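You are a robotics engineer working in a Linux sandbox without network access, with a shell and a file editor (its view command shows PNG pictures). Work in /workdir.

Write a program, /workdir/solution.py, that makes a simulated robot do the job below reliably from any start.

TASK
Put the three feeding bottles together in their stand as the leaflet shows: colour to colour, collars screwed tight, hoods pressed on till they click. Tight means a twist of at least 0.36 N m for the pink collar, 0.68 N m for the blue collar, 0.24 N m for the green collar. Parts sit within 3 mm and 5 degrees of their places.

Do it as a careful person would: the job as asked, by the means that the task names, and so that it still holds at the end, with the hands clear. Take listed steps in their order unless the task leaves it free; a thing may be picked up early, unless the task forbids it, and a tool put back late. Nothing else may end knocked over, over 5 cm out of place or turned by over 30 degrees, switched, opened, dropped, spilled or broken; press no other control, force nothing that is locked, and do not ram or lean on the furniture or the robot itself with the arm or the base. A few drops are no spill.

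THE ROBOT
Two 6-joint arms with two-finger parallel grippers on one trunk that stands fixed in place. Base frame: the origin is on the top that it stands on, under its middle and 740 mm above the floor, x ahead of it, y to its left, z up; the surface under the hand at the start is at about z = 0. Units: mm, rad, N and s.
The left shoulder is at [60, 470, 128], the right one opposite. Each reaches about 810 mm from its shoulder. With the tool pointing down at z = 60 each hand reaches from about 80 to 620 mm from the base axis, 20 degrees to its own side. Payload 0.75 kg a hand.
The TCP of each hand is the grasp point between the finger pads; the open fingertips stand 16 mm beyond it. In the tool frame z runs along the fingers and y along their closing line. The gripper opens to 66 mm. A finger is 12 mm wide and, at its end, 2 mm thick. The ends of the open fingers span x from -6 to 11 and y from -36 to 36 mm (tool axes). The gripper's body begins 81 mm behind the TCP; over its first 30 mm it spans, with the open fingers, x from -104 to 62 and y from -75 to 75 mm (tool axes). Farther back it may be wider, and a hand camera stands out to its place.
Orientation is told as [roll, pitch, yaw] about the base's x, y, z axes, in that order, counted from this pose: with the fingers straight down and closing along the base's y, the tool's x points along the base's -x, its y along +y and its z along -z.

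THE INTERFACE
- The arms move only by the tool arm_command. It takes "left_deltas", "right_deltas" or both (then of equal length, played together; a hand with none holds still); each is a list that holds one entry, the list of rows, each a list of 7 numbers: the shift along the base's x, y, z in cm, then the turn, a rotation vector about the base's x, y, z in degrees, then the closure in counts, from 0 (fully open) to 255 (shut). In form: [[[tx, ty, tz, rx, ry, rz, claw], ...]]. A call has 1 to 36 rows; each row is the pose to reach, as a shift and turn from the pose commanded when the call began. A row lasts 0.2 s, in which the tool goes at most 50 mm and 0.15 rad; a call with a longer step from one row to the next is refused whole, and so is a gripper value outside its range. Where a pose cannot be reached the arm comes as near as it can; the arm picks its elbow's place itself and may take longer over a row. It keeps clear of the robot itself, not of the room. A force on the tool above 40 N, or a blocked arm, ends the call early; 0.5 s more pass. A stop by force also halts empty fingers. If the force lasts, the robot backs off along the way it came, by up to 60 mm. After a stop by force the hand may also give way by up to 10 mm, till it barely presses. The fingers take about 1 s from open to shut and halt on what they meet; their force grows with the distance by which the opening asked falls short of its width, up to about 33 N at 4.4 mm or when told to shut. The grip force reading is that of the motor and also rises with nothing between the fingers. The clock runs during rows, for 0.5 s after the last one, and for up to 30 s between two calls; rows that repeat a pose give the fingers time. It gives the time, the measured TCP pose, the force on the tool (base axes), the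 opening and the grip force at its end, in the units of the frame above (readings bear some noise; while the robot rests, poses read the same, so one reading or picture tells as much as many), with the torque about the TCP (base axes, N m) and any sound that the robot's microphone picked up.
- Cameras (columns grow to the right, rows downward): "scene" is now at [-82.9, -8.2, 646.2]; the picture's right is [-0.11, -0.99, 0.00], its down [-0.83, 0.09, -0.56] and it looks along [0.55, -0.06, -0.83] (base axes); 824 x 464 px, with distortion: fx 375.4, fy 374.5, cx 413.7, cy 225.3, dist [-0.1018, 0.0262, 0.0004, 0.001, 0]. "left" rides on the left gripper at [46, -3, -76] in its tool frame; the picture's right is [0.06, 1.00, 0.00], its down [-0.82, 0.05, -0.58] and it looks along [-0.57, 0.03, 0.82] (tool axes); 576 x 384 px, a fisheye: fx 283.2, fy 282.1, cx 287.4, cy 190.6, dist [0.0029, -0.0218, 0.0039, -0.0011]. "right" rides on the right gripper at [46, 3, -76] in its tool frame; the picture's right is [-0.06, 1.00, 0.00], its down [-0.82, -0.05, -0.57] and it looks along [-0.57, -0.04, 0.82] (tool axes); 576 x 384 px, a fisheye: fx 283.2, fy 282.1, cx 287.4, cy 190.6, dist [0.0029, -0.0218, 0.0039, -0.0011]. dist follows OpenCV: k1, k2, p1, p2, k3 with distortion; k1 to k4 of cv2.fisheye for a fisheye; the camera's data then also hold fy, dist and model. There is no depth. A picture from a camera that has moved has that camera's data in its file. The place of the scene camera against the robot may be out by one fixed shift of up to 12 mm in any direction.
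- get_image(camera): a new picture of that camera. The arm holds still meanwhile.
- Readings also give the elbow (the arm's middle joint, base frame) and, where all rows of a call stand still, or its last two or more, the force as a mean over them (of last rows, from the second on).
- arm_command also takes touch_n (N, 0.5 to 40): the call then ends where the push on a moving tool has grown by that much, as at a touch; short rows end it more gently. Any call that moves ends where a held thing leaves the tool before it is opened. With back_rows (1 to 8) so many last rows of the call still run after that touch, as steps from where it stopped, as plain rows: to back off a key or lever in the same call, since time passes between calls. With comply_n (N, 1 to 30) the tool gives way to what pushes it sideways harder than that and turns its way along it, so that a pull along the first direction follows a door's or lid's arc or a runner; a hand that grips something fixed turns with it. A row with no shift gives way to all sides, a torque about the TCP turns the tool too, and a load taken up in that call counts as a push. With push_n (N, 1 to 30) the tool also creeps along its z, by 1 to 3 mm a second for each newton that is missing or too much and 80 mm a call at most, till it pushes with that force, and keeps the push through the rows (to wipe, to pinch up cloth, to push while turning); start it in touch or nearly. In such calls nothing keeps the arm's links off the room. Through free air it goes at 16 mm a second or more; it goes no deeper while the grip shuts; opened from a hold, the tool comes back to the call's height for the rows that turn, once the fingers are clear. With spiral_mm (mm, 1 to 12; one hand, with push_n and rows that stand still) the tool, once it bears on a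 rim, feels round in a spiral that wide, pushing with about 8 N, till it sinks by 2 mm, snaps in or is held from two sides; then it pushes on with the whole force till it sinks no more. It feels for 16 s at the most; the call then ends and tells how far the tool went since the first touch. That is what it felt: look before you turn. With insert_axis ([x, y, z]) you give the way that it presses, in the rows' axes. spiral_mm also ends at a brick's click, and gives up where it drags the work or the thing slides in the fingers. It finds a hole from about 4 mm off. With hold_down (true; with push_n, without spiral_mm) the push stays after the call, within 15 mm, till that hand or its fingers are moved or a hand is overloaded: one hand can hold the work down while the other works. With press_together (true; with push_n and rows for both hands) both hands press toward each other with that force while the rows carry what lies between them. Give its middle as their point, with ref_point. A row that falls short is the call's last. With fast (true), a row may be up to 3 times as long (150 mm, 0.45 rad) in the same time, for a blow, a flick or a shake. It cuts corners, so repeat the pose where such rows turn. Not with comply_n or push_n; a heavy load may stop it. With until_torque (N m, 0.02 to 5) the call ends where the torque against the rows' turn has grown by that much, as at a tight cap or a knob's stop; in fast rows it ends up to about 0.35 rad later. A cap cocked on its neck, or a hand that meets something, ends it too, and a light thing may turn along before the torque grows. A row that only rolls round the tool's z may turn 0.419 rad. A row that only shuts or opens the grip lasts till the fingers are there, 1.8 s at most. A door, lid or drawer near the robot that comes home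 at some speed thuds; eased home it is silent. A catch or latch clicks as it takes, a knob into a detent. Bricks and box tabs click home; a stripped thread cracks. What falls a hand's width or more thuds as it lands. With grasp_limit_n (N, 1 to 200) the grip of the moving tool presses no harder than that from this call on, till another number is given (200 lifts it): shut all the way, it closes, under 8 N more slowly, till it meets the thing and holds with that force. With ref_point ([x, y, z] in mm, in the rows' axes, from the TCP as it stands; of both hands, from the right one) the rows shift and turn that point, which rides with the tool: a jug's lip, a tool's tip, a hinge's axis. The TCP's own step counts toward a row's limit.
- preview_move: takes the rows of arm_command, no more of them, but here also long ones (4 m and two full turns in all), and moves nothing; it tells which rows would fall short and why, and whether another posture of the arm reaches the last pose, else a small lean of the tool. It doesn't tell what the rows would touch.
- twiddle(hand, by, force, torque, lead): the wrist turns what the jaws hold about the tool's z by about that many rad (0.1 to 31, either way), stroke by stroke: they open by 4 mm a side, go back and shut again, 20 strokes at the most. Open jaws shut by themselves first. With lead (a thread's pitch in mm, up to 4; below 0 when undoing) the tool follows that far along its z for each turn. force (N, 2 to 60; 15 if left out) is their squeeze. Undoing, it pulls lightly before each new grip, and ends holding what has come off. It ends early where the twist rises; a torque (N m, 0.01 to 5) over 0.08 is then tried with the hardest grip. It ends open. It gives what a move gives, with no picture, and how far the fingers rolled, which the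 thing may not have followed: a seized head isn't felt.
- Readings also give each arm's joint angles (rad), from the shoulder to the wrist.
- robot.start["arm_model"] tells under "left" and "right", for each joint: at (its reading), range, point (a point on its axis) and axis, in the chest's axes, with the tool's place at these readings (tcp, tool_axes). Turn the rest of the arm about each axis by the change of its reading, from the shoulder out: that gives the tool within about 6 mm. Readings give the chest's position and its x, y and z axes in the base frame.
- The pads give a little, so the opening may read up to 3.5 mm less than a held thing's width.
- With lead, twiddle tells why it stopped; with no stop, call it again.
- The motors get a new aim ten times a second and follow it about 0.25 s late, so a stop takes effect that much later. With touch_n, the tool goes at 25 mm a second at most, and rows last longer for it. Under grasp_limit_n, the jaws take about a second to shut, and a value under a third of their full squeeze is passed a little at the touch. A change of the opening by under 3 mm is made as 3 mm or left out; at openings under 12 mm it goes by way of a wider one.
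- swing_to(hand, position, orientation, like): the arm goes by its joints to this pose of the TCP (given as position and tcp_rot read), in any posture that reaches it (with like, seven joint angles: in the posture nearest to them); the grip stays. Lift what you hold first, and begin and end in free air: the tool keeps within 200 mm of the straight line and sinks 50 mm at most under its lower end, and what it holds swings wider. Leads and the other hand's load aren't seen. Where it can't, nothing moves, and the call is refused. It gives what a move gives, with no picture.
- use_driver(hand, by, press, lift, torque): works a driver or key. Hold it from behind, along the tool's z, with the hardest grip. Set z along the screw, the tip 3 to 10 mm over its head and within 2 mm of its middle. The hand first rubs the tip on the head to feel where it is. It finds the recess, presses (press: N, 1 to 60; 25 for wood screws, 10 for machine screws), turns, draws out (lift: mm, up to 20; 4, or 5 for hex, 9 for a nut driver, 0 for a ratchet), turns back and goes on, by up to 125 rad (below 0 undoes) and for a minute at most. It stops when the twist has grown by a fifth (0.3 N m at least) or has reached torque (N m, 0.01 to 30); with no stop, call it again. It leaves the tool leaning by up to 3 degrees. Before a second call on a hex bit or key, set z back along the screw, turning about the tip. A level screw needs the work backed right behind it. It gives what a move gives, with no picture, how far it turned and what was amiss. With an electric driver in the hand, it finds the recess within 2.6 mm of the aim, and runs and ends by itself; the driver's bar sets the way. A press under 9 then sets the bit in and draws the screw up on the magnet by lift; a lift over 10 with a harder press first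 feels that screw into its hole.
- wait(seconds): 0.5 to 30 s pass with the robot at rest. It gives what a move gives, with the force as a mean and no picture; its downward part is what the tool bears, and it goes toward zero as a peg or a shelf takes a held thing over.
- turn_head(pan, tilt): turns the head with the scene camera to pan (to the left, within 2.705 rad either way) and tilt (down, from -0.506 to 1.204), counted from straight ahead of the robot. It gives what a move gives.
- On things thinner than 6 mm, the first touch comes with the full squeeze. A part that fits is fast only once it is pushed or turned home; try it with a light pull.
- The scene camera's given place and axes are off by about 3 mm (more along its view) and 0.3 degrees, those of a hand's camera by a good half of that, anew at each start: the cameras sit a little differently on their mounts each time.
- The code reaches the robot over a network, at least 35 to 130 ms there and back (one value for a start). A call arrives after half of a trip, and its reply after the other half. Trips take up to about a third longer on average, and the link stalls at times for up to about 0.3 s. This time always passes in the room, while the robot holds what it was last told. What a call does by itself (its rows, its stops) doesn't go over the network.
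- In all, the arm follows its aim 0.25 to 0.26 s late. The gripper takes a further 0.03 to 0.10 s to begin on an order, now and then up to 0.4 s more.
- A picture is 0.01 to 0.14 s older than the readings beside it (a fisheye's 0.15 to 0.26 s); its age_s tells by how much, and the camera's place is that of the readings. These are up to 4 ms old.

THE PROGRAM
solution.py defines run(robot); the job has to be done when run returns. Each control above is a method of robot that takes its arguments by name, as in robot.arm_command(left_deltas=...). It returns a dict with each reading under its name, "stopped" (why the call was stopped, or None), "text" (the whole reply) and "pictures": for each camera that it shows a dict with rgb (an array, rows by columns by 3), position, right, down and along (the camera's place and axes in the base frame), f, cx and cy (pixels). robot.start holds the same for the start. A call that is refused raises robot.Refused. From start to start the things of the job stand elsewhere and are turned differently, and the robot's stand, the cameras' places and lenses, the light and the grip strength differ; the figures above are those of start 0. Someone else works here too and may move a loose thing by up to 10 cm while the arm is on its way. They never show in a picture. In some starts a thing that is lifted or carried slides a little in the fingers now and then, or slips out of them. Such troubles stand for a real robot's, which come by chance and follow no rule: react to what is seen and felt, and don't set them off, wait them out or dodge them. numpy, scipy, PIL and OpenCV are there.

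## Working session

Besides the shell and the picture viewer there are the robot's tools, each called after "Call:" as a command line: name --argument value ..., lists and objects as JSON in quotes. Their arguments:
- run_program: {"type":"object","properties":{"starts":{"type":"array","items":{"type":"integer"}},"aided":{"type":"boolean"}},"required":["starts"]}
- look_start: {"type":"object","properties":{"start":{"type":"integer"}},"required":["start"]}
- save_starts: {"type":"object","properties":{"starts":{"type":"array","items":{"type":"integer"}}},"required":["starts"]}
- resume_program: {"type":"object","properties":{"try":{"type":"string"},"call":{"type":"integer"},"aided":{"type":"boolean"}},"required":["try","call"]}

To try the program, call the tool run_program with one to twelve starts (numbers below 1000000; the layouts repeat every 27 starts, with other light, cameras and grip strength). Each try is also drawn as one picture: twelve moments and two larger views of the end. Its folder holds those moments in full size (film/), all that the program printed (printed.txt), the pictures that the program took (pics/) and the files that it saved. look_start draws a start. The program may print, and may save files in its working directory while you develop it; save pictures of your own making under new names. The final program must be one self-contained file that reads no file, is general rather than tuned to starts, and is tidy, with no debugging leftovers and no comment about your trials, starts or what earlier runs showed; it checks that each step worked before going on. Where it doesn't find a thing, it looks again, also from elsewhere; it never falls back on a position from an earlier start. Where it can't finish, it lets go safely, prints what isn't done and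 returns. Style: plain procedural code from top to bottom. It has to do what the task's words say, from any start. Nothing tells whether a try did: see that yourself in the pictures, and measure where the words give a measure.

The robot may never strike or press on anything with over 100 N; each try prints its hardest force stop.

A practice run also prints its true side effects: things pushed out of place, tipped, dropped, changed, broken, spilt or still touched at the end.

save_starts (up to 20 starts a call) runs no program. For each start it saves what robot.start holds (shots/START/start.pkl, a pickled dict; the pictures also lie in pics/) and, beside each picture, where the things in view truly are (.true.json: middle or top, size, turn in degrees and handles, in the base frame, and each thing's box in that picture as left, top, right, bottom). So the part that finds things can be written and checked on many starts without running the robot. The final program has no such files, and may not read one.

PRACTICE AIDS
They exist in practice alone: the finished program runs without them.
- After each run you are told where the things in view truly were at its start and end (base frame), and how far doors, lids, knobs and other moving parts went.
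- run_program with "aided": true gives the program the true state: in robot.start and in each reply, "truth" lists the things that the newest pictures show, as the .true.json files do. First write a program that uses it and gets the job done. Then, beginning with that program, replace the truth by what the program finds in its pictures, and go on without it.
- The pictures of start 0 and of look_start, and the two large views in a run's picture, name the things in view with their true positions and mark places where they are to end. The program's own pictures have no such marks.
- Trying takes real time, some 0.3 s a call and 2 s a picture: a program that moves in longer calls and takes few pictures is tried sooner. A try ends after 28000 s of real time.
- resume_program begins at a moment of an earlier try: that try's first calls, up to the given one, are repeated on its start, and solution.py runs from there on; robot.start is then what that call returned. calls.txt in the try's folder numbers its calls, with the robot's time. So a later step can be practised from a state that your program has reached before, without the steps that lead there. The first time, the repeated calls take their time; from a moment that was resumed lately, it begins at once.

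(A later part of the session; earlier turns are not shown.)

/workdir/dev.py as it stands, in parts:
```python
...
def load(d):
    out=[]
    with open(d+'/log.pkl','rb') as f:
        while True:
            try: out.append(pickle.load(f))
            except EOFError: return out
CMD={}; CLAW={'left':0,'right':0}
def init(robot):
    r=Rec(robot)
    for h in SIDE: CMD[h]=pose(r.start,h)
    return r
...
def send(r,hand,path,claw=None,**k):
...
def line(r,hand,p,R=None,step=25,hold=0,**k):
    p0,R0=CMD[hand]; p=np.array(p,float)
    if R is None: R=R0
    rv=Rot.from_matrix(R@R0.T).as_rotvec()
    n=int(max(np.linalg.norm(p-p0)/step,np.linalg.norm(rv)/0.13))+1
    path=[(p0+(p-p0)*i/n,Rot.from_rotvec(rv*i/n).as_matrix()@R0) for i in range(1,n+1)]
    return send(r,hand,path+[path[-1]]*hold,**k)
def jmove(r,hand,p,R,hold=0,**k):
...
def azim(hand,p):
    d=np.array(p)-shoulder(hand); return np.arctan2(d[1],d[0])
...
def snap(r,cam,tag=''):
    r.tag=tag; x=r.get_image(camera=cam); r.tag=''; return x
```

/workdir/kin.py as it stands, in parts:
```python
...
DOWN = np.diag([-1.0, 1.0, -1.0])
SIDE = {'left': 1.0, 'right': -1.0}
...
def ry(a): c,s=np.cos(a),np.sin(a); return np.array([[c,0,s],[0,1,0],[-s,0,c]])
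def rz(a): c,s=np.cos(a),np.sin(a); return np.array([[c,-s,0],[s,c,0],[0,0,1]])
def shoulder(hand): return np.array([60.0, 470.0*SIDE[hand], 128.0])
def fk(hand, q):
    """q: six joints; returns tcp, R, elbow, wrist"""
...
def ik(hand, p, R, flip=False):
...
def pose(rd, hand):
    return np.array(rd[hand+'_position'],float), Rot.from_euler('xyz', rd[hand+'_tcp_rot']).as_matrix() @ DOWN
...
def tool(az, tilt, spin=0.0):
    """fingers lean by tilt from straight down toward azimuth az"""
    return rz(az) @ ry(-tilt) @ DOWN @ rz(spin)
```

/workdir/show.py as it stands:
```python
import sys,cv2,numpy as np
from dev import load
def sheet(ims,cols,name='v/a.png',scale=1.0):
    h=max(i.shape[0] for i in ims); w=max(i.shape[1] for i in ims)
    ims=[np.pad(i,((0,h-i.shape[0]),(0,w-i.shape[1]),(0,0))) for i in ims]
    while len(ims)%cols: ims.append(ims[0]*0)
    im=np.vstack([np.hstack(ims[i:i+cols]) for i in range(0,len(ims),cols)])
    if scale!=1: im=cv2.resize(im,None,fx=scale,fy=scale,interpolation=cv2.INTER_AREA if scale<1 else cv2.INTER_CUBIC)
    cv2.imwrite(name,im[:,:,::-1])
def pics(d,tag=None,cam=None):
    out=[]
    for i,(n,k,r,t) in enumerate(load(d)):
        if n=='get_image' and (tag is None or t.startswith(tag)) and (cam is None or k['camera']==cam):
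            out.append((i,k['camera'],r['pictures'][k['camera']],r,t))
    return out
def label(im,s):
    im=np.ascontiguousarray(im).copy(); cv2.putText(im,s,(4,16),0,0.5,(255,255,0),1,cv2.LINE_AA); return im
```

```bash
cd /workdir; cat >> kin.py <<'EOF'
def jac(hand,q):
    s=-SIDE[hand]; p,R,e,w=fk(hand,q); A=rz(s*q[0]); B=A@ry(q[1]+q[2]); C=B@rz(s*q[3])
    ax=np.array([[0,0,s],A[:,1],A[:,1],s*B[:,2],C[:,1],s*R[:,2]]); o=np.array([shoulder(hand)]*2+[e,w,w,w])
    return np.vstack([np.cross(ax,p-o).T,ax.T])
EOF
cat > t2.py <<'EOF'
from cal import *
import matplotlib
EOF
python3 -c "import matplotlib; print(matplotlib.__version__)"; cat > t2.py <<'EOF'
from cal import *
def grav(h,q):
    J=jac(h,q); p,R,e,w=fk(h,q); s=shoulder(h)
    out=[]
    for pt,n in ((e,2),(w,3),(w+R@[0,0,100],6),(w+R@[-100,0,0],6)):
        v=J[:3]+np.cross(J[3:].T,pt-p).T; g=v[2]/1000; g[n:]=0; out.append(g)
    return np.array(out)
for d in ('runs/006_start12','runs/006_start20','runs/005_start21'):
  L=load(d)
  for h in SIDE:
    p0,R0=pose(L[0][2],h); E=[];T=[];G=[];S=[]
    for n,k,r,t in L[1:]:
        if n!='arm_command' or h+'_deltas' not in k: continue
        rows=k[h+'_deltas'][0]; qs=[ik(h,p0,R0)]+[ik(h,p0+np.array(x[:3])*10,Rot.from_rotvec(x[3:6],degrees=True).as_matrix()@R0) for x in rows]
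        x=rows[-1]; p0,R0=p0+np.array(x[:3])*10,Rot.from_rotvec(x[3:6],degrees=True).as_matrix()@R0
        q=ik(h,*pose(r,h))
        if q is None or qs[-1] is None or qs[0] is None: continue
        J=jac(h,q); tau=J[:3].T@np.array(r[h+'_force'])/1000+J[3:].T@np.array(r[h+'_ft_torque'])
        dq=qs[-1]-qs[0]
        E.append(qs[-1]-q); T.append(tau); G.append(grav(h,q)); S.append(np.where(np.abs(dq)>0.05,np.sign(dq),np.nan))
    E,T,G,S=map(np.array,(E,T,G,S)); print(d,h,len(E))
    for j in range(6):
        ok=~np.isnan(S[:,j])
        if ok.sum()<6: continue
        g=G[:,:,j]; g=np.stack([g[:,0]+g[:,1]+g[:,2],g[:,3]],1)
        A=np.c_[g,np.ones(len(E)),S[:,j]][ok]; c,*_=np.linalg.lstsq(np.vstack([A,np.eye(4)*0.01]),np.r_[E[ok,j],0,0,0,0],rcond=None)
        A2=np.c_[g,np.ones(len(E)),T[:,j]]; c2,*_=np.linalg.lstsq(np.vstack([A2,np.eye(4)*0.01]),np.r_[E[:,j],0,0,0,0],rcond=None)
        print('  j',j,'mrad: g,gx,1,fric',c*1000,'rms %.1f'%(1000*np.std(A@c-E[ok,j])),'| g,gx,1,perNm',c2*1000,'rms %.1f'%(1000*np.std(A2@c2-E[:,j])),'fricNm %.2f'%np.mean(T[ok,j]*S[ok,j]))
EOF
python3 t2.py
```

```text
runs/006_start12 left 26
  j 0 mrad: g,gx,1,fric [0.   0.   5.42 3.23] rms 4.6 | g,gx,1,perNm [ 0.    0.    4.59 -4.1 ] rms 5.2 fricNm -0.10
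  j 1 mrad: g,gx,1,fric [  76.25 -150.57  -11.11    9.49] rms 10.3 | g,gx,1,perNm [ 29.   -38.54  -5.62  12.78] rms 10.6 fricNm 0.31
  j 2 mrad: g,gx,1,fric [234.7  266.34 248.65   5.9 ] rms 17.0 | g,gx,1,perNm [325.29 175.69 268.89  -5.95] rms 15.2 fricNm -1.51
  j 3 mrad: g,gx,1,fric [ -30.61 -182.19  -12.51    2.83] rms 3.9 | g,gx,1,perNm [  75.71 -164.84  -13.58   -6.54] rms 4.0 fricNm 0.04
  j 4 mrad: g,gx,1,fric [122.1   41.15  -2.74   1.73] rms 13.0 | g,gx,1,perNm [173.27 -16.26  -5.66   1.63] rms 12.8 fricNm 0.84
  j 5 mrad: g,gx,1,fric [ 0.   -3.05  6.35  4.67] rms 6.7 | g,gx,1,perNm [  0.    -8.62   6.12 -54.84] rms 7.2 fricNm -0.07
runs/006_start12 right 33
  j 0 mrad: g,gx,1,fric [0.   0.   9.85 3.16] rms 4.3 | g,gx,1,perNm [ 0.    0.    8.95 -4.3 ] rms 4.8 fricNm -0.19
  j 1 mrad: g,gx,1,fric [  93.89 -190.36  -16.37    8.5 ] rms 7.5 | g,gx,1,perNm [ 109.68 -283.38  -43.9    -2.01] rms 10.2 fricNm 0.14
  j 2 mrad: g,gx,1,fric [231.42 485.82 338.33   6.17] rms 10.5 | g,gx,1,perNm [ 58.55 295.31 157.61  -2.78] rms 11.1 fricNm -1.60
  j 3 mrad: g,gx,1,fric [-95.82 -69.74 -18.23   5.13] rms 4.6 | g,gx,1,perNm [ 83.72 -72.56 -19.11  -0.1 ] rms 5.3 fricNm -0.03
  j 4 mrad: g,gx,1,fric [ -62.37 -428.68  -55.56    0.3 ] rms 10.0 | g,gx,1,perNm [ -31.51 -435.06  -54.51   -1.28] rms 9.1 fricNm 0.25
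  j 5 mrad: g,gx,1,fric [ -0.   210.87  10.81   5.63] rms 7.8 | g,gx,1,perNm [ -0.   188.95   9.34 -48.55] rms 8.5 fricNm -0.05
runs/006_start20 left 26
  j 0 mrad: g,gx,1,fric [0.   0.   7.24 1.91] rms 4.5 | g,gx,1,perNm [0.   0.   6.93 2.43] rms 4.7 fricNm 0.06
  j 1 mrad: g,gx,1,fric [  82.83 -181.92  -25.05    6.33] rms 14.6 | g,gx,1,perNm [  78.99 -170.49  -26.76   12.07] rms 13.8 fricNm 0.47
  j 2 mrad: g,gx,1,fric [575.71 333.94 492.2    4.26] rms 20.9 | g,gx,1,perNm [600.09 319.92 502.19  -2.92] rms 20.8 fricNm -1.74
  j 3 mrad: g,gx,1,fric [ -23.67 -161.59  -17.68    2.66] rms 5.6 | g,gx,1,perNm [  41.45 -147.61  -18.26   -2.57] rms 5.4 fricNm 0.04
  j 4 mrad: g,gx,1,fric [ 82.83 -98.09 -23.8   -2.09] rms 18.9 | g,gx,1,perNm [ 68.73 -96.21 -23.52  -2.65] rms 18.3 fricNm 0.65
  j 5 mrad: g,gx,1,fric [-0.   -4.43  8.66  4.51] rms 8.7 | g,gx,1,perNm [ -0.    27.58   8.7  -60.93] rms 8.8 fricNm -0.07
runs/006_start20 right 33
  j 0 mrad: g,gx,1,fric [0.   0.   9.99 4.42] rms 4.1 | g,gx,1,perNm [ 0.    0.    9.29 -4.25] rms 5.1 fricNm -0.14
  j 1 mrad: g,gx,1,fric [  90.23 -209.78  -31.48    7.76] rms 8.0 | g,gx,1,perNm [  96.57 -268.44  -51.95   -0.95] rms 9.8 fricNm 0.12
  j 2 mrad: g,gx,1,fric [358.63 526.31 434.69   5.69] rms 10.9 | g,gx,1,perNm [133.02 365.16 233.34  -2.82] rms 11.5 fricNm -1.32
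  j 3 mrad: g,gx,1,fric [-89.98 -65.15 -19.51   4.  ] rms 4.9 | g,gx,1,perNm [ 47.02 -66.59 -20.2    6.2 ] rms 5.2 fricNm -0.01
  j 4 mrad: g,gx,1,fric [ -80.65 -464.36  -59.87   -2.76] rms 10.9 | g,gx,1,perNm [ -55.89 -476.14  -58.8    -2.29] rms 10.9 fricNm 0.19
  j 5 mrad: g,gx,1,fric [  0.   191.68  14.04   7.26] rms 6.4 | g,gx,1,perNm [ -0.   158.48  12.69 -74.14] rms 6.8 fricNm -0.07
runs/005_start21 left 15
  j 1 mrad: g,gx,1,fric [-10.39  90.29  27.03  10.74] rms 7.8 | g,gx,1,perNm [  30.9  -134.77  -42.74   -7.64] rms 10.3 fricNm -0.28
  j 2 mrad: g,gx,1,fric [ 579.88 -512.19  171.06  -10.58] rms 9.8 | g,gx,1,perNm [ 184.38 -349.63  -18.64   -2.66] rms 14.8 fricNm -1.19
  j 4 mrad: g,gx,1,fric [-327.62 -195.09  -37.47    1.03] rms 9.2 | g,gx,1,perNm [-431.2  -269.29  -47.22   -3.65] rms 9.2 fricNm 0.06
  j 5 mrad: g,gx,1,fric [ -0.   185.74  39.17  15.28] rms 36.0 | g,gx,1,perNm [ -0.   669.31  41.14 102.21] rms 32.2 fricNm -0.03
runs/005_start21 right 28
  j 1 mrad: g,gx,1,fric [ 20.38 -26.26   1.93  11.64] rms 2.5 | g,gx,1,perNm [ 32.52 -79.88  -7.25  -8.79] rms 7.2 fricNm -0.56
  j 2 mrad: g,gx,1,fric [ 39.91 -92.6  -15.04   8.45] rms 7.0 | g,gx,1,perNm [  55.58 -116.8   -12.91   -8.07] rms 5.9 fricNm -1.04
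  j 3 mrad: g,gx,1,fric [  83.95 -111.46   15.13   18.49] rms 32.8 | g,gx,1,perNm [-780.93   72.01   23.57  -87.97] rms 45.6 fricNm 0.05
  j 4 mrad: g,gx,1,fric [-50.79  90.49   3.11   6.66] rms 7.4 | g,gx,1,perNm [-82.4   71.35   1.42   3.57] rms 8.3 fricNm 0.06
  j 5 mrad: g,gx,1,fric [ -0.   902.31 -21.63  20.34] rms 30.9 | g,gx,1,perNm [  -0.   -100.2   -21.65   38.51] rms 46.7 fricNm -0.02Traceback (most recent call last):
  File "<string>", line 1, in <module>
    import matplotlib; print(matplotlib.__version__)
    ^^^^^^^^^^^^^^^^^
ModuleNotFoundError: No module named 'matplotlib'
```

```bash
cd /workdir; cat > solution.py <<'EOF'
import sys; sys.path.insert(0,'/workdir')
from dev import *
def run(robot):
    r=init(robot)
    d=np.radians
    h='right'
    def rep(tag):
        qc=ik(h,*CMD[h]); q=ik(h,*pose(r.last,h)); J=jac(h,q)
        tau=J[:3].T@np.array(r.last[h+'_force'])/1000+J[3:].T@np.array(r.last[h+'_ft_torque'])
        print('%-8s'%tag,'p',pose(r.last,h)[0].round(1),'dp',(pose(r.last,h)[0]-CMD[h][0]).round(1),'e',((qc-q)*1000).round(0),'F',r.last[h+'_force'],'T',r.last[h+'_ft_torque'],'tau',tau.round(2))
    rep('start')
    r.wait(seconds=3); rep('wait')
    for P,t in (([620,-520,200],20),([400,-520,200],0)):
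        jmove(r,h,P,tool(azim(h,P),d(t)),hold=1); rep('arr')
        for k in range(2): r.wait(seconds=2); rep('wait')
        for ax in (2,1,0):
            for s in (10,3,3,-3,-3,-3,-3,-3,-3,-3,-3,8):
                line(r,h,CMD[h][0]+s*np.eye(3)[ax],hold=1); rep('%d %+d'%(ax,s))
    for P,t in (([620,-520,30],20),):
        jmove(r,h,P,tool(azim(h,P),d(t)),hold=1,claw=255); rep('arr')
        for k in range(12):
            line(r,h,CMD[h][0]-[0,0,10],hold=2); rep('push')
        line(r,h,[620,-520,100]); rep('up')
EOF
```

```text
(no output)
```

Call:
run_program --starts '[12]' --aided true

```text
start 12: the program ran to its end; ended at 114 s after 93 calls; force stops 3, the hardest at 54 N; side effects: none; picture: runs/007_start12/film.png
truly, at the start (base frame, mm): bottle stand middle [467.0, -20.0, 24.0], turned 90.0 degrees; pink feeding bottle middle [412.0, 270.0, 71.0], turned 90.0 degrees; latex teat middle [602.0, -260.0, 31.0], turned 90.0 degrees; blue feeding bottle middle [459.0, -322.0, 71.0], turned -14.0 degrees; latex teat middle [353.0, -148.0, 31.0], turned -114.0 degrees; green feeding bottle middle [425.0, -233.0, 71.0], turned 117.0 degrees; latex teat middle [545.0, 208.0, 31.0], turned 37.0 degrees; pink collar middle [622.0, 21.0, 20.0], turned -108.0 degrees; pink hood middle [559.0, -327.0, 32.0], turned -10.0 degrees; blue collar middle [638.0, 298.0, 20.0], turned 123.0 degrees; blue hood middle [490.0, 288.0, 32.0], turned 69.0 degrees; green collar middle [633.0, -84.0, 20.0], turned 28.0 degrees; green hood middle [360.0, 109.0, 32.0], turned 77.0 degrees; bottle leaflet middle [203.0, 2.0, 133.0], turned 91.0 degrees; bottle mat middle [502.0, -20.0, 4.0], turned 90.0 degrees; orange t-shirt middle [313.0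, 508.0, 32.0], its own corners (two of the hem, then the upper outer ends) [[317.0, 429.0, 1.0], [309.0, 501.0, 1.0], [411.0, 557.0, 1.0], [236.0, 453.0, 1.0]], the middle of its top edge [336.0, 592.0, 5.0], 20% lying open
truly, at the end (base frame, mm): bottle stand middle [467.0, -20.0, 24.0], turned 90.0 degrees; pink feeding bottle middle [412.0, 270.0, 71.0], turned 90.0 degrees; latex teat middle [602.0, -260.0, 31.0], turned 90.0 degrees; blue feeding bottle middle [459.0, -322.0, 71.0], turned -14.0 degrees; latex teat middle [353.0, -148.0, 31.0], turned -114.0 degrees; green feeding bottle middle [425.0, -233.0, 71.0], turned 117.0 degrees; latex teat middle [545.0, 208.0, 31.0], turned 37.0 degrees; pink collar middle [622.0, 21.0, 20.0], turned -108.0 degrees; pink hood middle [559.0, -327.0, 32.0], turned -10.0 degrees; blue collar middle [638.0, 298.0, 20.0], turned 123.0 degrees; blue hood middle [490.0, 288.0, 32.0], turned 69.0 degrees; green collar middle [633.0, -84.0, 20.0], turned 28.0 degrees; green hood middle [360.0, 109.0, 32.0], turned 77.0 degrees; bottle leaflet middle [203.0, 2.0, 133.0], turned 91.0 degrees; orange t-shirt middle [313.0, 508.0, 32.0], its own corners (two of the hem, then the upper outer ends) [[317.0, 429.0, 1.0], [309.0, 501.0, 1.0], [411.0, 557.0, 1.0], [236.0, 453.0, 1.0]], the middle of its top edge [336.0, 592.0, 5.0], 20% lying open; bottle mat middle [502.0, -20.0, 4.0], turned 90.0 degrees
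 -5. -9. -0.] F [-1.4, 0.4, 8.2] T [0.0, 0.21, 0.01] tau [ 0.16 -4.23 -2.11  0.04 -0.11 -0.01]
   ! 86 None ['stops so far: 1, the hardest at 47 N']
push     p [ 617.7 -522.7   17.7] dp [ 1.8  0.  19.8] e [  1.  34.   9.  -7. -27.   1.] F [-10.9, 1.6, 19.1] T [0.02, 0.56, 0.0] tau [ 0.32 -8.93 -2.38  0.08  1.24 -0.  ]
   ! 87 None ['stops so far: 1, the hardest at 47 N']
push     p [ 617.5 -522.7   17.5] dp [ 1.6  0.  29.6] e [  1.  55.   3.  -3. -35.  -4.] F [-19.1, 2.3, 29.9] T [0.05, 0.75, -0.06] tau [  0.22 -13.87  -3.2    0.12   2.13   0.06]
   ! 88 stopped in row 2 (right hand): the force on the tool passed its limit at 54 N (the readings are from after the stop); the commanded pose is now the measured one ['stops so far: 2, the hardest at 54 N', 'stopped in row 2 (right hand): the force on the tool passed its limit at 54 N (the readings are from after the stop); the commanded pose is now the measured one']
push     p [ 617.5 -522.8   18. ] dp [0. 0. 0.] e [0. 0. 0. 0. 0. 0.] F [-1.6, 0.4, 1.0] T [-0.03, -0.05, 0.0] tau [ 0.14 -0.43  0.13  0.01  0.18 -0.01]
   ! 89 None ['stops so far: 2, the hardest at 54 N']
push     p [ 619.8 -522.4   17.9] dp [2.3 0.4 9.9] e [  1.  14.   7.  -7. -10.  -1.] F [-3.1, -1.1, 9.6] T [-0.01, 0.24, -0.08] tau [-0.86 -4.83 -2.09 -0.14  0.04  0.07]
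   ! 90 None ['stops so far: 2, the hardest at 54 N']
push     p [ 619.7 -522.4   17.7] dp [ 2.2  0.4 19.7] e [  1.  33.  10.  -7. -28.  -0.] F [-14.0, 0.3, 20.7] T [0.08, 0.61, -0.02] tau [-0.59 -9.48 -1.97 -0.06  1.59  0.04]
   ! 91 stopped in row 3 (right hand): the force on the tool passed its limit at 44 N (the readings are from after the stop); the commanded pose is now the measured one ['stops so far: 3, the hardest at 54 N', 'stopped in row 3 (right hand): the force on the tool passed its limit at 44 N (the readings are from after the stop); the commanded pose is now the measured one']
push     p [ 619.8 -522.4   18. ] dp [0. 0. 0.] e [0. 0. 0. 0. 0. 0.] F [-0.4, 1.1, 2.0] T [0.02, 0.03, 0.05] tau [ 0.64 -1.04 -0.49  0.13 -0.02 -0.04]
   ! 92 None ['stops so far: 3, the hardest at 54 N']
push     p [ 621.8 -521.7   17.9] dp [2.  0.7 9.9] e [ 0. 15.  5. -8. -9.  3.] F [-3.2, 1.1, 8.9] T [0.0, 0.22, -0.03] tau [ 0.42 -4.44 -1.79  0.12  0.11  0.02]
   ! 93 None ['stops so far: 3, the hardest at 54 N']
up       p [ 618.9 -521.6   85.6] dp [ -1.1  -1.6 -14.4] e [  6. -25.  -1.  -9.   1.  11.] F [-0.9, 0.0, -3.1] T [0.0, -0.04, 0.05] tau [ 0.    1.74  1.32 -0.04  0.36 -0.05]
```

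```bash
cd /workdir; sed 's/  */ /g' runs/007_start12/printed.txt | head -44 | cut -c1-170; sed 's/  */ /g' runs/007_start12/printed.txt | sed -n '80,88p' | cut -c1-220
```

```text
start p [ 327.4 -129.7 263.2] dp [0. 0. 0.] e [0. 0. 0. 0. 0. 0.] F [-0.1, 0.1, -0.3] T [0.0, -0.03, 0.0] tau [ 0.06 0.11 0.07 0. -0.02 0. ]
wait p [ 326.9 -130.1 263.4] dp [-0.5 -0.4 0.2] e [ 0. 0. 0. -2. -3. 0.] F [-2.2, -2.3, -1.4] T [0.07, 0.0, 0.03] tau [ 0.16 0.12 0.77 0.11 0.57 -0.03]
arr p [ 615.9 -521.6 196.9] dp [-4.1 -1.6 -3.1] e [ 12. 6. -18. -24. -3. 13.] F [-5.7, 1.0, -0.8] T [-0.02, 0.12, -0.03] tau [0.23 0.17 1.38 0.05 1.26 0.02]
wait p [ 616.2 -521.6 197. ] dp [-3.8 -1.6 -3. ] e [ 12. 7. -19. -24. -0. 13.] F [-6.0, 1.0, -1.2] T [0.0, 0.12, -0.05] tau [0.2 0.37 1.58 0.06 1.34 0.05]
wait p [ 616.6 -521.9 197.3] dp [-3.4 -1.9 -2.7] e [ 12. 5. -14. -24. -3. 13.] F [-4.8, 1.0, -1.5] T [0.0, 0.08, -0.07] tau [0.24 0.58 1.44 0.08 1.1 0.07]
2 +10 p [ 616.8 -522. 206.3] dp [-3.2 -2. -3.7] e [ 12. 5. -18. -24. 1. 13.] F [-8.3, 0.8, -3.5] T [0.02, -0.08, -0.03] tau [-0.02 1.23 2.51 0. 1.73 0.04]
2 +3 p [ 617.2 -522. 209.9] dp [-2.8 -2. -3.1] e [ 13. 3. -12. -25. -3. 15.] F [-9.6, 0.7, -4.3] T [-0.04, -0.07, -0.02] tau [-0.13 1.54 2.96 -0.1 2.02 0.01]
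2 +3 p [ 618. -521.9 213.1] dp [-2. -1.9 -2.9] e [ 12. -1. -6. -25. -6. 14.] F [-8.4, 0.7, -3.8] T [-0.04, -0.03, -0.04] tau [-0.09 1.38 2.6 -0.08 1.81 0.02]
2 -3 p [ 619.2 -521.9 213.5] dp [-0.8 -1.9 0.5] e [ 12. -2. 6. -24. -9. 13.] F [-0.3, -0.6, 1.4] T [0.01, 0.09, 0.01] tau [-0.34 -0.72 -0.38 -0.11 0.04 -0.01]
2 -3 p [ 619.3 -522. 209.7] dp [-0.7 -2. -0.3] e [ 12. -2. 4. -24. -7. 13.] F [2.5, -0.8, 2.5] T [0.03, 0.1, 0.01] tau [-0.31 -1.09 -1.2 -0.07 -0.55 -0. ]
2 -3 p [ 619.8 -522. 206.6] dp [-0.2 -2. -0.4] e [ 12. -4. 7. -24. -8. 13.] F [3.2, -1.2, 2.2] T [0.04, 0.12, 0.03] tau [-0.48 -0.85 -1.2 -0.13 -0.65 -0.02]
2 -3 p [ 620. -522. 203.1] dp [-0. -2. -0.9] e [ 12. -5. 6. -24. -7. 12.] F [3.2, -0.2, 3.0] T [0.05, 0.07, 0.0] tau [ 0.05 -1.37 -1.53 0.08 -0.73 0.02]
2 -3 p [ 620. -521.9 199. ] dp [-0. -1.9 -2. ] e [ 12. -8. 9. -24. -10. 12.] F [4.0, -0.5, 1.9] T [0.01, 0.07, -0.02] tau [-0.09 -0.71 -1.28 -0.01 -0.82 0.02]
2 -3 p [ 620.3 -521.9 195.7] dp [ 0.3 -1.9 -2.3] e [ 12. -9. 10. -24. -10. 13.] F [3.5, 0.1, 2.2] T [-0.01, 0.09, 0.0] tau [ 0.24 -0.91 -1.29 0.08 -0.71 -0. ]
2 -3 p [ 619.4 -522. 190.8] dp [-0.6 -2. -4.2] e [ 12. -7. 1. -24. -6. 13.] F [5.7, -0.5, 2.9] T [-0.01, 0.09, -0.01] tau [ 0.01 -1.18 -1.95 0.01 -1.18 0.01]
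2 -3 p [ 619.7 -521.8 187.3] dp [-0.3 -1.8 -4.7] e [ 11. -9. 1. -24. -5. 13.] F [5.7, -1.1, 2.0] T [0.01, 0.11, 0.03] tau [-0.29 -0.67 -1.63 -0.09 -1.11 -0.03]
2 +8 p [ 617.2 -521.5 190.1] dp [-2.8 -1.5 -9.9] e [ 11. -6. -18. -24. -0. 12.] F [-5.0, 0.0, -3.2] T [-0.02, -0.08, 0.0] tau [-0.26 1.4 1.94 -0.12 1.06 -0.01]
1 +10 p [ 618.5 -512.6 191.2] dp [-1.5 -2.6 -8.8] e [ 14. -10. -8. -26. -4. 17.] F [-5.1, 0.7, -1.9] T [0.06, -0.06, 0.05] tau [ 0.22 0.68 1.52 0.12 1.04 -0.03]
1 +3 p [ 618.7 -509.9 191.4] dp [-1.3 -2.9 -8.6] e [ 14. -11. -5. -26. -5. 17.] F [-2.0, 0.9, -2.3] T [-0.02, -0.03, 0.05] tau [ 0.47 1.13 1.16 0.12 0.51 -0.05]
1 +3 p [ 619.1 -506.8 191.6] dp [-0.9 -2.8 -8.4] e [ 14. -13. -2. -26. -7. 17.] F [-2.9, -0.2, -2.0] T [0.01, -0.03, 0.04] tau [-0.18 0.91 1.19 -0.07 0.64 -0.03]
1 -3 p [ 619.1 -506.8 191.8] dp [-0.9 0.2 -8.2] e [ 8. -12. -3. -24. -7. 11.] F [-4.2, -0.1, -2.1] T [-0.01, -0.06, 0.02] tau [-0.19 0.85 1.42 -0.09 0.87 -0.02]
1 -3 p [ 619.2 -506.7 192. ] dp [-0.8 3.3 -8. ] e [ 2. -11. -4. -22. -6. 6.] F [-2.4, 0.0, -0.9] T [-0.03, -0.02, -0.04] tau [-0.13 0.33 0.71 -0.07 0.49 0.03]
1 -3 p [ 618.7 -510.2 192.1] dp [-1.3 2.8 -7.9] e [ 3. -9. -7. -22. -5. 7.] F [-1.9, 1.0, -0.5] T [-0.01, -0.02, -0.04] tau [0.44 0.13 0.5 0.15 0.38 0.03]
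1 -3 p [ 618.6 -513.4 192.5] dp [-1.4 2.6 -7.5] e [ 3. -9. -6. -22. -6. 7.] F [-0.9, 0.8, -1.4] T [-0.03, -0.07, -0.02] tau [0.39 0.65 0.6 0.11 0.2 0.01]
1 -3 p [ 618.3 -516.2 192.4] dp [-1.7 2.8 -7.6] e [ 3. -7. -9. -23. -5. 9.] F [-0.7, 0.8, -0.7] T [0.0, -0.01, -0.06] tau [0.35 0.33 0.38 0.14 0.18 0.06]
1 -3 p [ 618.1 -519.8 192.7] dp [-1.9 2.2 -7.3] e [ 4. -7. -9. -22. -6. 8.] F [-4.2, 1.6, -3.1] T [-0.01, -0.07, -0.04] tau [0.64 1.39 1.79 0.21 0.95 0.04]
1 -3 p [ 617.7 -522.3 192.9] dp [-2.3 2.7 -7.1] e [ 3. -5. -11. -22. -5. 7.] F [-5.0, 1.8, -2.9] T [-0.03, -0.09, -0.09] tau [0.65 1.2 1.84 0.21 1.07 0.08]
1 -3 p [ 617.9 -525.1 194.7] dp [-2.1 2.9 -5.3] e [ 4. -3. -10. -24. -5. 8.] F [-4.7, 1.2, -1.7] T [-0.01, -0.01, -0.03] tau [0.38 0.62 1.41 0.11 1.01 0.03]
1 +8 p [ 618. -524.6 194.8] dp [-2. -4.6 -5.2] e [ 18. -7. -2. -26. -10. 20.] F [0.9, -0.1, -0.9] T [0.01, 0.11, -0.02] tau [-0.03 0.68 0.29 -0.01 -0. 0.02]
0 +10 p [ 626.6 -524.1 198. ] dp [-3.4 -4.1 -2. ] e [ 17. 4. -11. -26. -5. 19.] F [-8.4, 0.9, -3.1] T [0.0, -0.04, 0.1] tau [ 0.16 1.13 2.42 0.01 1.76 -0.09]
0 +3 p [ 629.9 -524.4 196.9] dp [-3.1 -4.4 -3.1] e [ 17. 1. -10. -26. -6. 19.] F [-8.7, 1.2, -3.2] T [0.04, -0.04, 0.05] tau [ 0.26 1.19 2.49 0.1 1.83 -0.03]
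0 +3 p [ 633.3 -523.4 197. ] dp [-2.7 -3.4 -3. ] e [ 15. 2. -11. -25. -3. 16.] F [-9.2, -0.1, -4.1] T [0.04, -0.03, 0.03] tau [-0.52 1.7 2.85 -0.17 1.97 -0.01]
0 -3 p [ 633. -523.5 193.7] dp [-0. -3.5 -6.3] e [ 15. -13. 4. -26. -7. 17.] F [6.4, -1.7, 2.3] T [0.04, 0.09, 0.05] tau [-0.58 -0.8 -1.75 -0.16 -1.29 -0.03]
0 -3 p [ 630.7 -523.2 186.4] dp [ 0.7 -3.2 -13.6] e [ 14. -25. 3. -25. -6. 15.] F [11.0, -2.1, 2.7] T [0.0, 0.07, 0.07] tau [-0.54 -0.83 -2.72 -0.18 -2.22 -0.07]
0 -3 p [ 627.7 -522.8 186.2] dp [ 0.7 -2.8 -13.8] e [ 13. -23. -2. -25. -2. 16.] F [10.5, -1.2, 2.9] T [0.02, 0.09, 0.04] tau [-0.09 -0.95 -2.72 -0. -2.09 -0.03]
0 -3 p [ 624.6 -522.5 187.7] dp [ 0.6 -2.5 -12.3] e [ 13. -23. 3. -25. -6. 16.] F [10.0, -0.8, 2.1] T [0.01, 0.1, 0.03] tau [ 0.1 -0.49 -2.34 0.05 -1.93 -0.03]
0 -3 p [ 621.7 -522.2 187.8] dp [ 0.7 -2.2 -12.2] e [ 12. -23. 4. -25. -7. 15.] F [10.0, -1.3, 2.3] T [-0.01, 0.1, 0.02] tau [-0.19 -0.6 -2.45 -0.07 -1.96 -0.02]
0 -3 p [ 618.7 -521.7 186.9] dp [ 0.7 -1.7 -13.1] e [ 11. -23. -0. -25. -3. 15.] F [9.6, -0.9, 2.2] T [0.0, 0.06, -0.02] tau [-0.03 -0.61 -2.42 0.01 -1.91 0.02]
0 -3 p [ 616.4 -521.5 188.4] dp [ 1.4 -1.5 -11.6] e [ 11. -25. 8. -24. -8. 13.] F [10.1, -0.5, 2.8] T [-0.03, 0.08, -0.03] tau [ 0.21 -0.88 -2.71 0.07 -2.01 0.02]
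0 -3 p [ 612.9 -521.1 188.4] dp [ 0.9 -1.1 -11.6] e [ 10. -24. 5. -24. -8. 12.] F [9.7, -1.8, 1.9] T [0.0, 0.11, 0.01] tau [-0.49 -0.35 -2.33 -0.16 -1.87 -0.01]
0 +8 p [ 616.4 -521.4 196.4] dp [-3.6 -1.4 -3.6] e [ 12. 6. -20. -25. 1. 15.] F [-8.6, 1.4, -2.6] T [-0.04, -0.06, 0.01] tau [ 0.35 0.79 2.35 0.06 1.75 -0.02]
arr p [ 402.4 -520.6 202.2] dp [ 2.4 -0.6 2.2] e [ 13. -12. 21. -21. -16. 18.] F [5.6, -0.5, 0.6] T [-0.01, -0.07, -0.04] tau [ 0.07 0.14 -1.53 0.09 -1.19 0.04]
wait p [ 402. -520.7 202. ] dp [ 2. -0.7 2. ] e [ 14. -12. 21. -23. -18. 19.] F [3.6, 0.7, -0.1] T [-0.03, -0.02, -0.08] tau [ 0.34 0.26 -0.78 0.23 -0.71 0.08]
wait p [ 401.6 -520.6 201.8] dp [ 1.6 -0.6 1.8] e [ 14. -11. 18. -23. -17. 19.] F [3.9, 0.3, 2.2] T [-0.04, 0.0, 0.0] tau [ 0.3 -0.49 -1.53 0.16 -0.76 0. ]
0 +8 p [ 396. -519.6 202.3] dp [-4. 0.4 2.3] e [ 13. 9. -3. -21. -14. 18.] F [-5.2, 1.3, -2.7] T [-0.02, -0.05, -0.01] tau [0.17 0.47 1.97 0.07 1.01 0.01]
arr p [ 611.1 -522.1 27. ] dp [-8.9 -2.1 -3. ] e [ 12. 14. -31. -25. -2. 24.] F [-7.1, 1.0, 0.9] T [-0.01, 0.09, -0.03] tau [0.15 0.31 2.05 0.03 1.38 0.02]
push p [ 614.1 -522.3 20.4] dp [-5.9 -2.3 0.4] e [ 12. 13. -21. -26. -3. 25.] F [-2.9, 1.2, 1.7] T [0.0, 0.1, -0.04] tau [ 0.47 -0.52 0.49 0.14 0.56 0.04]
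push p [ 615.7 -522.3 17.8] dp [-4.3 -2.3 7.8] e [ 11. 22. -11. -27. -17. 26.] F [-6.6, 0.4, 10.6] T [0.05, 0.3, -0.04] tau [-0.16 -4.88 -1.14 0.02 0.83 0.05]
push p [ 615.6 -522.3 17.6] dp [-4.4 -2.3 17.6] e [ 12. 40. -7. -27. -35. 28.] F [-16.5, 1.0, 23.1] T [0.05, 0.65, -0.03] tau [ -0.34 -10.42 -1.82 -0.04 2.18 0.04]
 ! 84 stopped in row 3 (right hand): the force on the tool passed its limit at 47 N (the readings are from after the stop); the commanded pose is now the measured one ['stops so far: 1, the hardest at 47 N', 'stopped in 
push p [ 615.9 -522.7 17.9] dp [0. 0. 0.] e [0. 0. 0. 0. 0. 0.] F [-0.1, -0.8, 1.6] T [0.0, 0.06, 0.04] tau [-0.41 -0.83 -0.47 -0.13 -0.05 -0.04]
 ! 85 None ['stops so far: 1, the hardest at 47 N']
push p [ 617.7 -522.7 17.9] dp [ 1.8 0. 10. ] e [ 1. 16. 5. -5. -9. -0.] F [-1.4, 0.4, 8.2] T [0.0, 0.21, 0.01] tau [ 0.16 -4.23 -2.11 0.04 -0.11 -0.01]
```

```bash
cd /workdir; cat > solution.py <<'EOF'
import sys; sys.path.insert(0,'/workdir')
from dev import *
def run(robot):
    r=init(robot)
    d=np.radians
    for h in SIDE:
        s=SIDE[h]
        P=np.array([330,430.*s,260]); rd=r.swing_to(hand=h,position=list(P),orientation=[0,0,0]); CMD[h]=(P,DOWN); print(rd['stopped'],rd['clock'],pose(rd,h)[0])
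    for h in SIDE:
        s=SIDE[h]
        for P,t in (([330,430,260],0),([550,400,230],20),([720,400,230],60)):
            P=np.array(P)*[1,s,1]
            jmove(r,h,P,tool(azim(h,P),d(t)),hold=1); q0=ik(h,*CMD[h]); out=[]
            for a in (0.04,0.045,0.05,0.0,-0.04,-0.045,-0.05):
                pat=np.array([1,-1,1,1,1,1])
                q=q0+a*pat; send(r,h,[fk(h,q)[:2]]*2)
                out.append((q-ik(h,*pose(r.last,h)))*1000)
            r.wait(seconds=5); out.append((q-ik(h,*pose(r.last,h)))*1000)
            out=np.array(out)
            print(h,P,'q',q0.round(2),'\n'+'\n'.join('   '+' '.join('%4.0f'%v for v in out[:,j]) for j in range(6)))
EOF
```

```text
(no output)
```

Call:
run_program --starts '[20]' --aided true

```text
start 20: the program ran to its end; ended at 87 s after 56 calls; force stops 0; side effects: none; picture: runs/008_start20/film.png
truly, at the start (base frame, mm): bottle stand middle [467.0, -20.0, 24.0], turned 90.0 degrees; pink feeding bottle middle [412.0, 270.0, 71.0], turned 90.0 degrees; latex teat middle [602.0, -260.0, 31.0], turned 90.0 degrees; blue feeding bottle middle [395.0, -364.0, 71.0], turned -125.0 degrees; latex teat middle [649.0, -51.0, 31.0], turned -87.0 degrees; green feeding bottle middle [369.0, -128.0, 71.0], turned -1.0 degrees; latex teat middle [641.0, 62.0, 31.0], turned 109.0 degrees; pink collar middle [507.0, 175.0, 20.0], turned 90.0 degrees; pink hood middle [541.0, -431.0, 24.0], turned -2.0 degrees; blue collar middle [594.0, 293.0, 20.0], turned -89.0 degrees; blue hood middle [493.0, 298.0, 32.0], turned 32.0 degrees; green collar middle [457.0, -245.0, 20.0], turned 139.0 degrees; green hood middle [373.0, -30.0, 32.0], turned -66.0 degrees; bottle leaflet middle [199.0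, -36.0, 133.0], turned 83.0 degrees; bottle mat middle [502.0, -20.0, 4.0], turned 90.0 degrees; orange t-shirt middle [313.0, 508.0, 32.0], its own corners (two of the hem, then the upper outer ends) [[317.0, 429.0, 1.0], [309.0, 501.0, 1.0], [411.0, 557.0, 1.0], [236.0, 453.0, 1.0]], the middle of its top edge [336.0, 592.0, 5.0], 20% lying open
truly, at the end (base frame, mm): bottle stand middle [467.0, -20.0, 24.0], turned 90.0 degrees; pink feeding bottle middle [412.0, 270.0, 71.0], turned 90.0 degrees; latex teat middle [602.0, -260.0, 31.0], turned 90.0 degrees; blue feeding bottle middle [395.0, -364.0, 71.0], turned -125.0 degrees; latex teat middle [649.0, -51.0, 31.0], turned -87.0 degrees; green feeding bottle middle [369.0, -128.0, 71.0], turned -1.0 degrees; latex teat middle [641.0, 62.0, 31.0], turned 109.0 degrees; pink collar middle [507.0, 175.0, 20.0], turned 90.0 degrees; pink hood middle [541.0, -431.0, 24.0], turned -2.0 degrees; blue collar middle [594.0, 293.0, 20.0], turned -89.0 degrees; blue hood middle [493.0, 298.0, 32.0], turned 32.0 degrees; green collar middle [457.0, -245.0, 20.0], turned 139.0 degrees; green hood middle [373.0, -30.0, 32.0], turned -66.0 degrees
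None 1.6 [331.8 428.4 255.1]
None 3.2 [ 331.6 -428.5  254.6]
left [330. 430. 260.] q [ 0.15 -0.28  1.76  0.    1.66  0.  ] 
      3    4    1   -9   -6   -6   -6   -5
    -11  -12  -12   -5   -8   -5   -6   -7
     -6   -5   -3  -17   -6   -9  -12   -9
      3    1    5   -2   -2   -2   -2   -2
      1    1    2   -2  -13  -12   -7   -8
      3    7    1  -13   -7   -8  -10   -8
left [550. 400. 230.] q [ 0.14  0.23  1.3  -0.    1.26  0.  ] 
      2    4    3   -5   -5   -3   -2   -2
    -29  -29  -27   -5    2   -7   -7   -9
     -4   -4   -6  -21  -33  -19  -18  -15
      1    4    4   -2    2   -2   -7   -6
      2    3    4   -4    3   -3   -3   -2
     10    4    4   -7  -11   -5   -5   -3
left [720. 400. 230.] q [ 0.11  0.49  1.2   0.    0.4  -0.  ] 
     -0    5    6    2   -3   -4   -2   -2
    -36  -34  -33    0   -6   -6   -9  -11
     -6   -9  -10  -29  -22  -26  -20  -16
      4   11   -9    3   10    3  -15   -9
     -3    2   -3   -9   -7   -3   -7   -8
     -3   -3    6    2  -20   -8   11    6
right [ 330. -430.  260.] q [ 0.15 -0.28  1.76  0.    1.66  0.  ] 
      1   -2   -4   -7   -8   -8   -8   -9
    -16  -16  -13    3   -2   -1   -1   -3
    -11   -8   -8  -26  -18  -17  -18  -15
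      3    5    8   -1   -2   -3   -2   -0
      9    8    7    2   -5   -4   -4   -4
      3   -2   -4   -7   -8   -8   -6   -8
right [ 550. -400.  230.] q [ 0.14  0.23  1.3  -0.    1.26  0.  ] 
     -4    2    2   -5   -6   -8   -8   -7
    -25  -24  -28  -13   -8   -9   -7   -8
     -5   -9   -5   -2  -16  -14  -18  -15
      6    6    6    4   -5   -0   -1   -2
     -1    3   -4  -13   -7   -4   -1   -1
     -2    3    2  -11   -9  -10   -9   -8
right [ 720. -400.  230.] q [ 0.11  0.49  1.2   0.    0.4  -0.  ] 
     -1    4    6   -1   -4   -6   -6   -5
    -42  -42  -39   -9  -13  -15  -13  -15
     -4   -2   -6  -19  -17  -14  -16  -11
      9    3   10   -6   11    4    0    3
      7   -0    4   -5   -9   -5   -5   -5
     -1    1   -4    1  -21   -8   -1   -4
```

```bash
cd /workdir; python3 - <<'EOF'
import glob
L=open(sorted(glob.glob('runs/*_start20'))[-1]+'/printed.txt').read().split('\n')
print('\n'.join(L[:16]))
EOF
```

```text
None 1.6 [331.8 428.4 255.1]
None 3.2 [ 331.6 -428.5  254.6]
left [330. 430. 260.] q [ 0.15 -0.28  1.76  0.    1.66  0.  ] 
      3    4    1   -9   -6   -6   -6   -5
    -11  -12  -12   -5   -8   -5   -6   -7
     -6   -5   -3  -17   -6   -9  -12   -9
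      3    1    5   -2   -2   -2   -2   -2
      1    1    2   -2  -13  -12   -7   -8
      3    7    1  -13   -7   -8  -10   -8
left [550. 400. 230.] q [ 0.14  0.23  1.3  -0.    1.26  0.  ] 
      2    4    3   -5   -5   -3   -2   -2
    -29  -29  -27   -5    2   -7   -7   -9
     -4   -4   -6  -21  -33  -19  -18  -15
      1    4    4   -2    2   -2   -7   -6
      2    3    4   -4    3   -3   -3   -2
     10    4    4   -7  -11   -5   -5   -3
```

```bash
cd /workdir
cat > mkcal.py <<'EOF'
from cal import *
import pickle
D=pickle.load(open('cal.pkl','rb')); OUT={}
for (s,h),V in D.items():
    for v in V:
        P,R=pose(v['rd'],h); v['q']=ik(h,P,R)
        v['cp']=R.T@(v['p0']-P); v['cR']=R.T@v['R0']; v['L']=np.linalg.cholesky(np.linalg.inv(v['C']*4+np.eye(6)*0.3**2)).T
    cp=np.mean([v['cp'] for v in V],0); cR=Rot.from_matrix([v['cR'] for v in V]).mean().as_matrix()
    sig=np.array([1,1,1,3,2,4, 1.5,1.5,1.5,.15,.15,.15, 3,3,2,.5,.5,.5])
    def res(x):
        X=x.reshape(3,6); out=[]
        for v in V:
            p,R,_,_=fk(h,v['q']+np.radians(X[0]))
            c=p+R@(cp+X[1,:3]); Rc=R@Rot.from_rotvec(X[1,3:],degrees=True).as_matrix()@cR
            B=Rot.from_rotvec(X[2,3:],degrees=True).as_matrix(); c=B@(c-shoulder(h))+shoulder(h)+X[2,:3]; Rc=B@Rc
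            out.append(v['L']@np.concatenate([v['p']-c,Rot.from_matrix(v['R']@Rc.T).as_rotvec()*200]))
        return np.concatenate(out+[x/sig*0.5])
    r=least_squares(res,np.zeros(18)); OUT[s,h]=(r.x.reshape(3,6),cp,cR); print(s,h,round(r.cost),r.x.reshape(3,6).round(1).tolist(),(cp+r.x[6:9]).round(1))
pickle.dump(OUT,open('calib.pkl','wb'))
EOF
python3 mkcal.py
cat > exp.py <<'EOF'
from dev import *
d=np.radians; Z=np.array([0,0,1.])
CAL={}; DIR={h:np.zeros(6) for h in SIDE}
KQ=np.array([43,265,227,10.5,37,10.4])
def setup(robot,s):
    r=init(robot); C=pickle.load(open('/workdir/calib.pkl','rb'))
    for h in SIDE: CAL[h]=C[s,h][0]
    return r
def tfk(h,q):
    X=CAL[h]; p,R,_,_=fk(h,q+d(X[0])); B=Rot.from_rotvec(X[2,3:],degrees=True).as_matrix()
    return B@(p-shoulder(h))+shoulder(h)+X[2,:3],B@R
def tik(h,p,R):
    X=CAL[h]; B=Rot.from_rotvec(X[2,3:],degrees=True).as_matrix()
    q=ik(h,B.T@(p-shoulder(h)-X[2,:3])+shoulder(h),B.T@R)
    return None if q is None else q-d(X[0])
def qnow(r,h): return ik(h,*pose(r.last,h))
def now(r,h): return tfk(h,qnow(r,h))
def lead(h,q,s):
    p,R,e,w=fk(h,q); reach=np.linalg.norm(((w+p)/2-shoulder(h))[:2])
    b=-(reach-100)/520*0.022
    return np.array([0,b,-0.012,0,-0.002,0])+s*np.array([.0045,-0.65*b,.006,.004,.004,.005])
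def follow(r,h,poses,hold=1,force=None,**k):
    q0=qnow(r,h); path=[]; s=DIR[h]
    for p,R in poses:
        q=tik(h,p,R); dq=q-q0; s=np.where(np.abs(dq)>0.0007,np.sign(dq),s); q0=q
        ex=0 if force is None else jac(h,q).T@force/KQ
        path.append(fk(h,q+lead(h,q,s)+ex)[:2])
    DIR[h]=s
    return send(r,h,path+[path[-1]]*hold,**k)
def straight(r,h,p,R=None,step=20,**k):
    p0,R0=now(r,h); p=np.array(p,float); R=R0 if R is None else R
    rv=Rot.from_matrix(R@R0.T).as_rotvec(); n=int(max(np.linalg.norm(p-p0)/step,np.linalg.norm(rv)/0.1))+1
    return follow(r,h,[(p0+(p-p0)*i/n,Rot.from_rotvec(rv*i/n).as_matrix()@R0) for i in range(1,n+1)],**k)
def swing(r,h,p,R,**k):
    q0=qnow(r,h); q1=tik(h,np.array(p,float),R); n=int(max(np.linalg.norm(p-now(r,h)[0])/22,np.abs(q1-q0).sum()/0.11))+1
    return follow(r,h,[tfk(h,q0+(q1-q0)*i/n) for i in range(1,n+1)],**k)
def settle(r,h,p,R,tol=0.7,n=6):
    qd=tik(h,np.array(p,float),R); log=[]
    for i in range(n+1):
        q=qnow(r,h); e=p-now(r,h)[0]; log.append(round(float(np.linalg.norm(e)),1))
        if np.linalg.norm(e)<tol or i==n: break
        dq=qd-q; dq=np.where(np.abs(dq)>np.array([.0006,.0006,.001,.004,.002,.006]),dq,0)
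        s=np.where(dq!=0,np.sign(dq),DIR[h]); qc=ik(h,*CMD[h])+0.8*dq+0.7*(lead(h,q,s)-lead(h,q,DIR[h])); DIR[h]=s
        send(r,h,[fk(h,qc)[:2]]*2)
    print('   settle',log)
def grip(r,h,c,**k): return send(r,h,[CMD[h]]*2,claw=c,**k)
GP=np.array([3,0,8.])
def tcp(point,R): return np.array(point,float)-R@GP
def state(r,h,tag=''):
    p,R=now(r,h); print(r.n,tag,h,'gp',(p+R@GP).round(1),'F',r.last[h+'_force'],'T',r.last[h+'_ft_torque'],'w',r.last[h+'_width'],r.last[h+'_grip_force'])
def truth(r,*names,cam='scene'):
    x=snap(r,cam)
    print('   truth',[(t['name'],t['centre'],t['yaw'],t['tilt']) for t in x['truth'] if any(n in t['name'] for n in names)])
def pick(r,h,point,R,claw0=0,**k):
    p=tcp(point,R); up=p+[0,0,230-p[2]]-R[:,2]*[40,40,0]
    swing(r,h,up,R,claw=claw0); straight(r,h,p-R[:,2]*45,R); straight(r,h,p,R,step=10); settle(r,h,p,R); snap(r,h,'pre')
    grip(r,h,255,**k); state(r,h,'gripped'); straight(r,h,p+[0,0,30],R,step=10); straight(r,h,up,R); state(r,h,'lifted'); snap(r,h,'held')
EOF
cat > solution.py <<'EOF'
import sys; sys.path.insert(0,'/workdir')
from exp import *
def run(robot):
    r=setup(robot,12)
    for h in SIDE:
        P=np.array([330,400.*SIDE[h],280]); r.swing_to(hand=h,position=list(P),orientation=[0,0,0]); CMD[h]=(P,DOWN)
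    h='right'; ring=np.array([467,-20,18.])
    B=np.array([459,-322,8+88.]); R=tool(azim(h,B),d(22))
    pick(r,h,B,R)
    R=tool(azim(h,ring),d(22)); straight(r,h,now(r,h)[0]+[0,0,25])
    swing(r,h,tcp(ring+[0,0,88+130],R)-R[:,2]*[60,60,0],R)
    straight(r,h,tcp(ring+[0,0,88+28],R),R); settle(r,h,tcp(ring+[0,0,88+28],R),R); truth(r,'blue feed',cam=h)
    for z in (22,16,10,4,0,-3):
        straight(r,h,tcp(ring+[0,0,88+z],R),R,step=3); state(r,h,'down %d'%z)
    truth(r,'blue feed','stand',cam=h)
    grip(r,h,0); straight(r,h,now(r,h)[0]-R[:,2]*70,R); truth(r,'blue feed','stand',cam=h)
    T=np.array([353,-148,8+20.]); R=tool(azim(h,T)-d(25),d(22))
    pick(r,h,T,R,claw0=60,grasp_limit_n=12)
    R=tool(azim(h,ring),d(22)); top=ring+[0,0,125]
    swing(r,h,tcp(top+[0,0,70],R)-R[:,2]*[60,60,0],R)
    straight(r,h,tcp(top+[0,0,28],R),R); settle(r,h,tcp(top+[0,0,28],R),R); truth(r,'teat',cam=h)
    for z in (21,17,14,11):
        straight(r,h,tcp(top+[0,0,z],R),R,step=3); state(r,h,'down %d'%z)
    truth(r,'blue feed','teat',cam=h)
    grip(r,h,60,grasp_limit_n=200); straight(r,h,now(r,h)[0]-R[:,2]*70,R); truth(r,'blue feed','teat',cam=h)
    swing(r,h,np.array([330,-400,280.]),DOWN)
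    h='left'
    C=np.array([638,298,8+10.5]); R=tool(azim(h,C),d(30))
    pick(r,h,C,R)
    R=tool(azim(h,ring),d(30))
    swing(r,h,tcp(top+[0,0,75],R)-R[:,2]*[100,100,0],R)
    straight(r,h,tcp(top+[0,0,55],R),R); settle(r,h,tcp(top+[0,0,55],R),R); truth(r,'blue collar',cam=h)
    straight(r,h,tcp(top+[0,0,25],R),R,step=5); settle(r,h,tcp(top+[0,0,25],R),R); truth(r,'blue collar',cam=h)
    for z in (18,12,8,4,0,-3):
        straight(r,h,tcp(top+[0,0,z],R),R,step=3); state(r,h,'down %d'%z)
    truth(r,'blue feed','teat','blue collar','stand',cam=h)
    pickle.dump((CMD,DIR,CLAW,r.n),open('/workdir/st1.pkl','wb'))
EOF
```

```text
12 left 11 [[-0.6, -0.5, -0.3, 2.5, -0.6, 2.0], [-2.4, -1.2, -1.2, 0.1, -0.0, 0.0], [-3.4, 1.7, -0.3, 0.0, 0.5, 0.2]] [ 44.5  -3.4 -77. ]
12 right 11 [[0.4, -0.2, -0.5, -1.2, -0.1, 0.0], [0.6, 1.0, -1.6, 0.0, 0.0, -0.0], [-2.4, 0.7, -0.9, -0.3, 0.3, 0.1]] [ 46.7   3.2 -78.1]
39 left 11 [[-0.7, -0.3, -0.2, 2.5, -0.7, 2.1], [0.0, 3.0, -1.1, 0.0, -0.0, -0.0], [-3.8, 1.1, 0.1, -0.1, 0.3, 0.2]] [ 46.3  -0.2 -76.5]
39 right 13 [[0.3, -0.2, -0.4, -1.2, -0.1, -0.2], [-0.5, -0.3, -0.7, 0.2, 0.0, 0.0], [-2.0, 1.3, -0.5, -0.3, 0.4, 0.1]] [ 46.1   3.1 -77.2]
20 left 11 [[0.1, -0.0, -0.0, -0.7, -0.7, -5.3], [-2.0, 0.4, 0.1, 0.1, -0.2, 0.0], [-2.3, -1.1, 0.5, 0.3, 0.0, -0.0]] [ 44.4  -1.8 -75.6]
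20 right 18 [[0.6, -0.8, -0.3, -2.2, -0.1, -0.1], [-1.8, 2.0, 1.6, -0.0, 0.1, -0.0], [-1.0, 2.1, 0.1, -0.3, 1.0, 0.1]] [ 44.7   4.3 -74.8]
```

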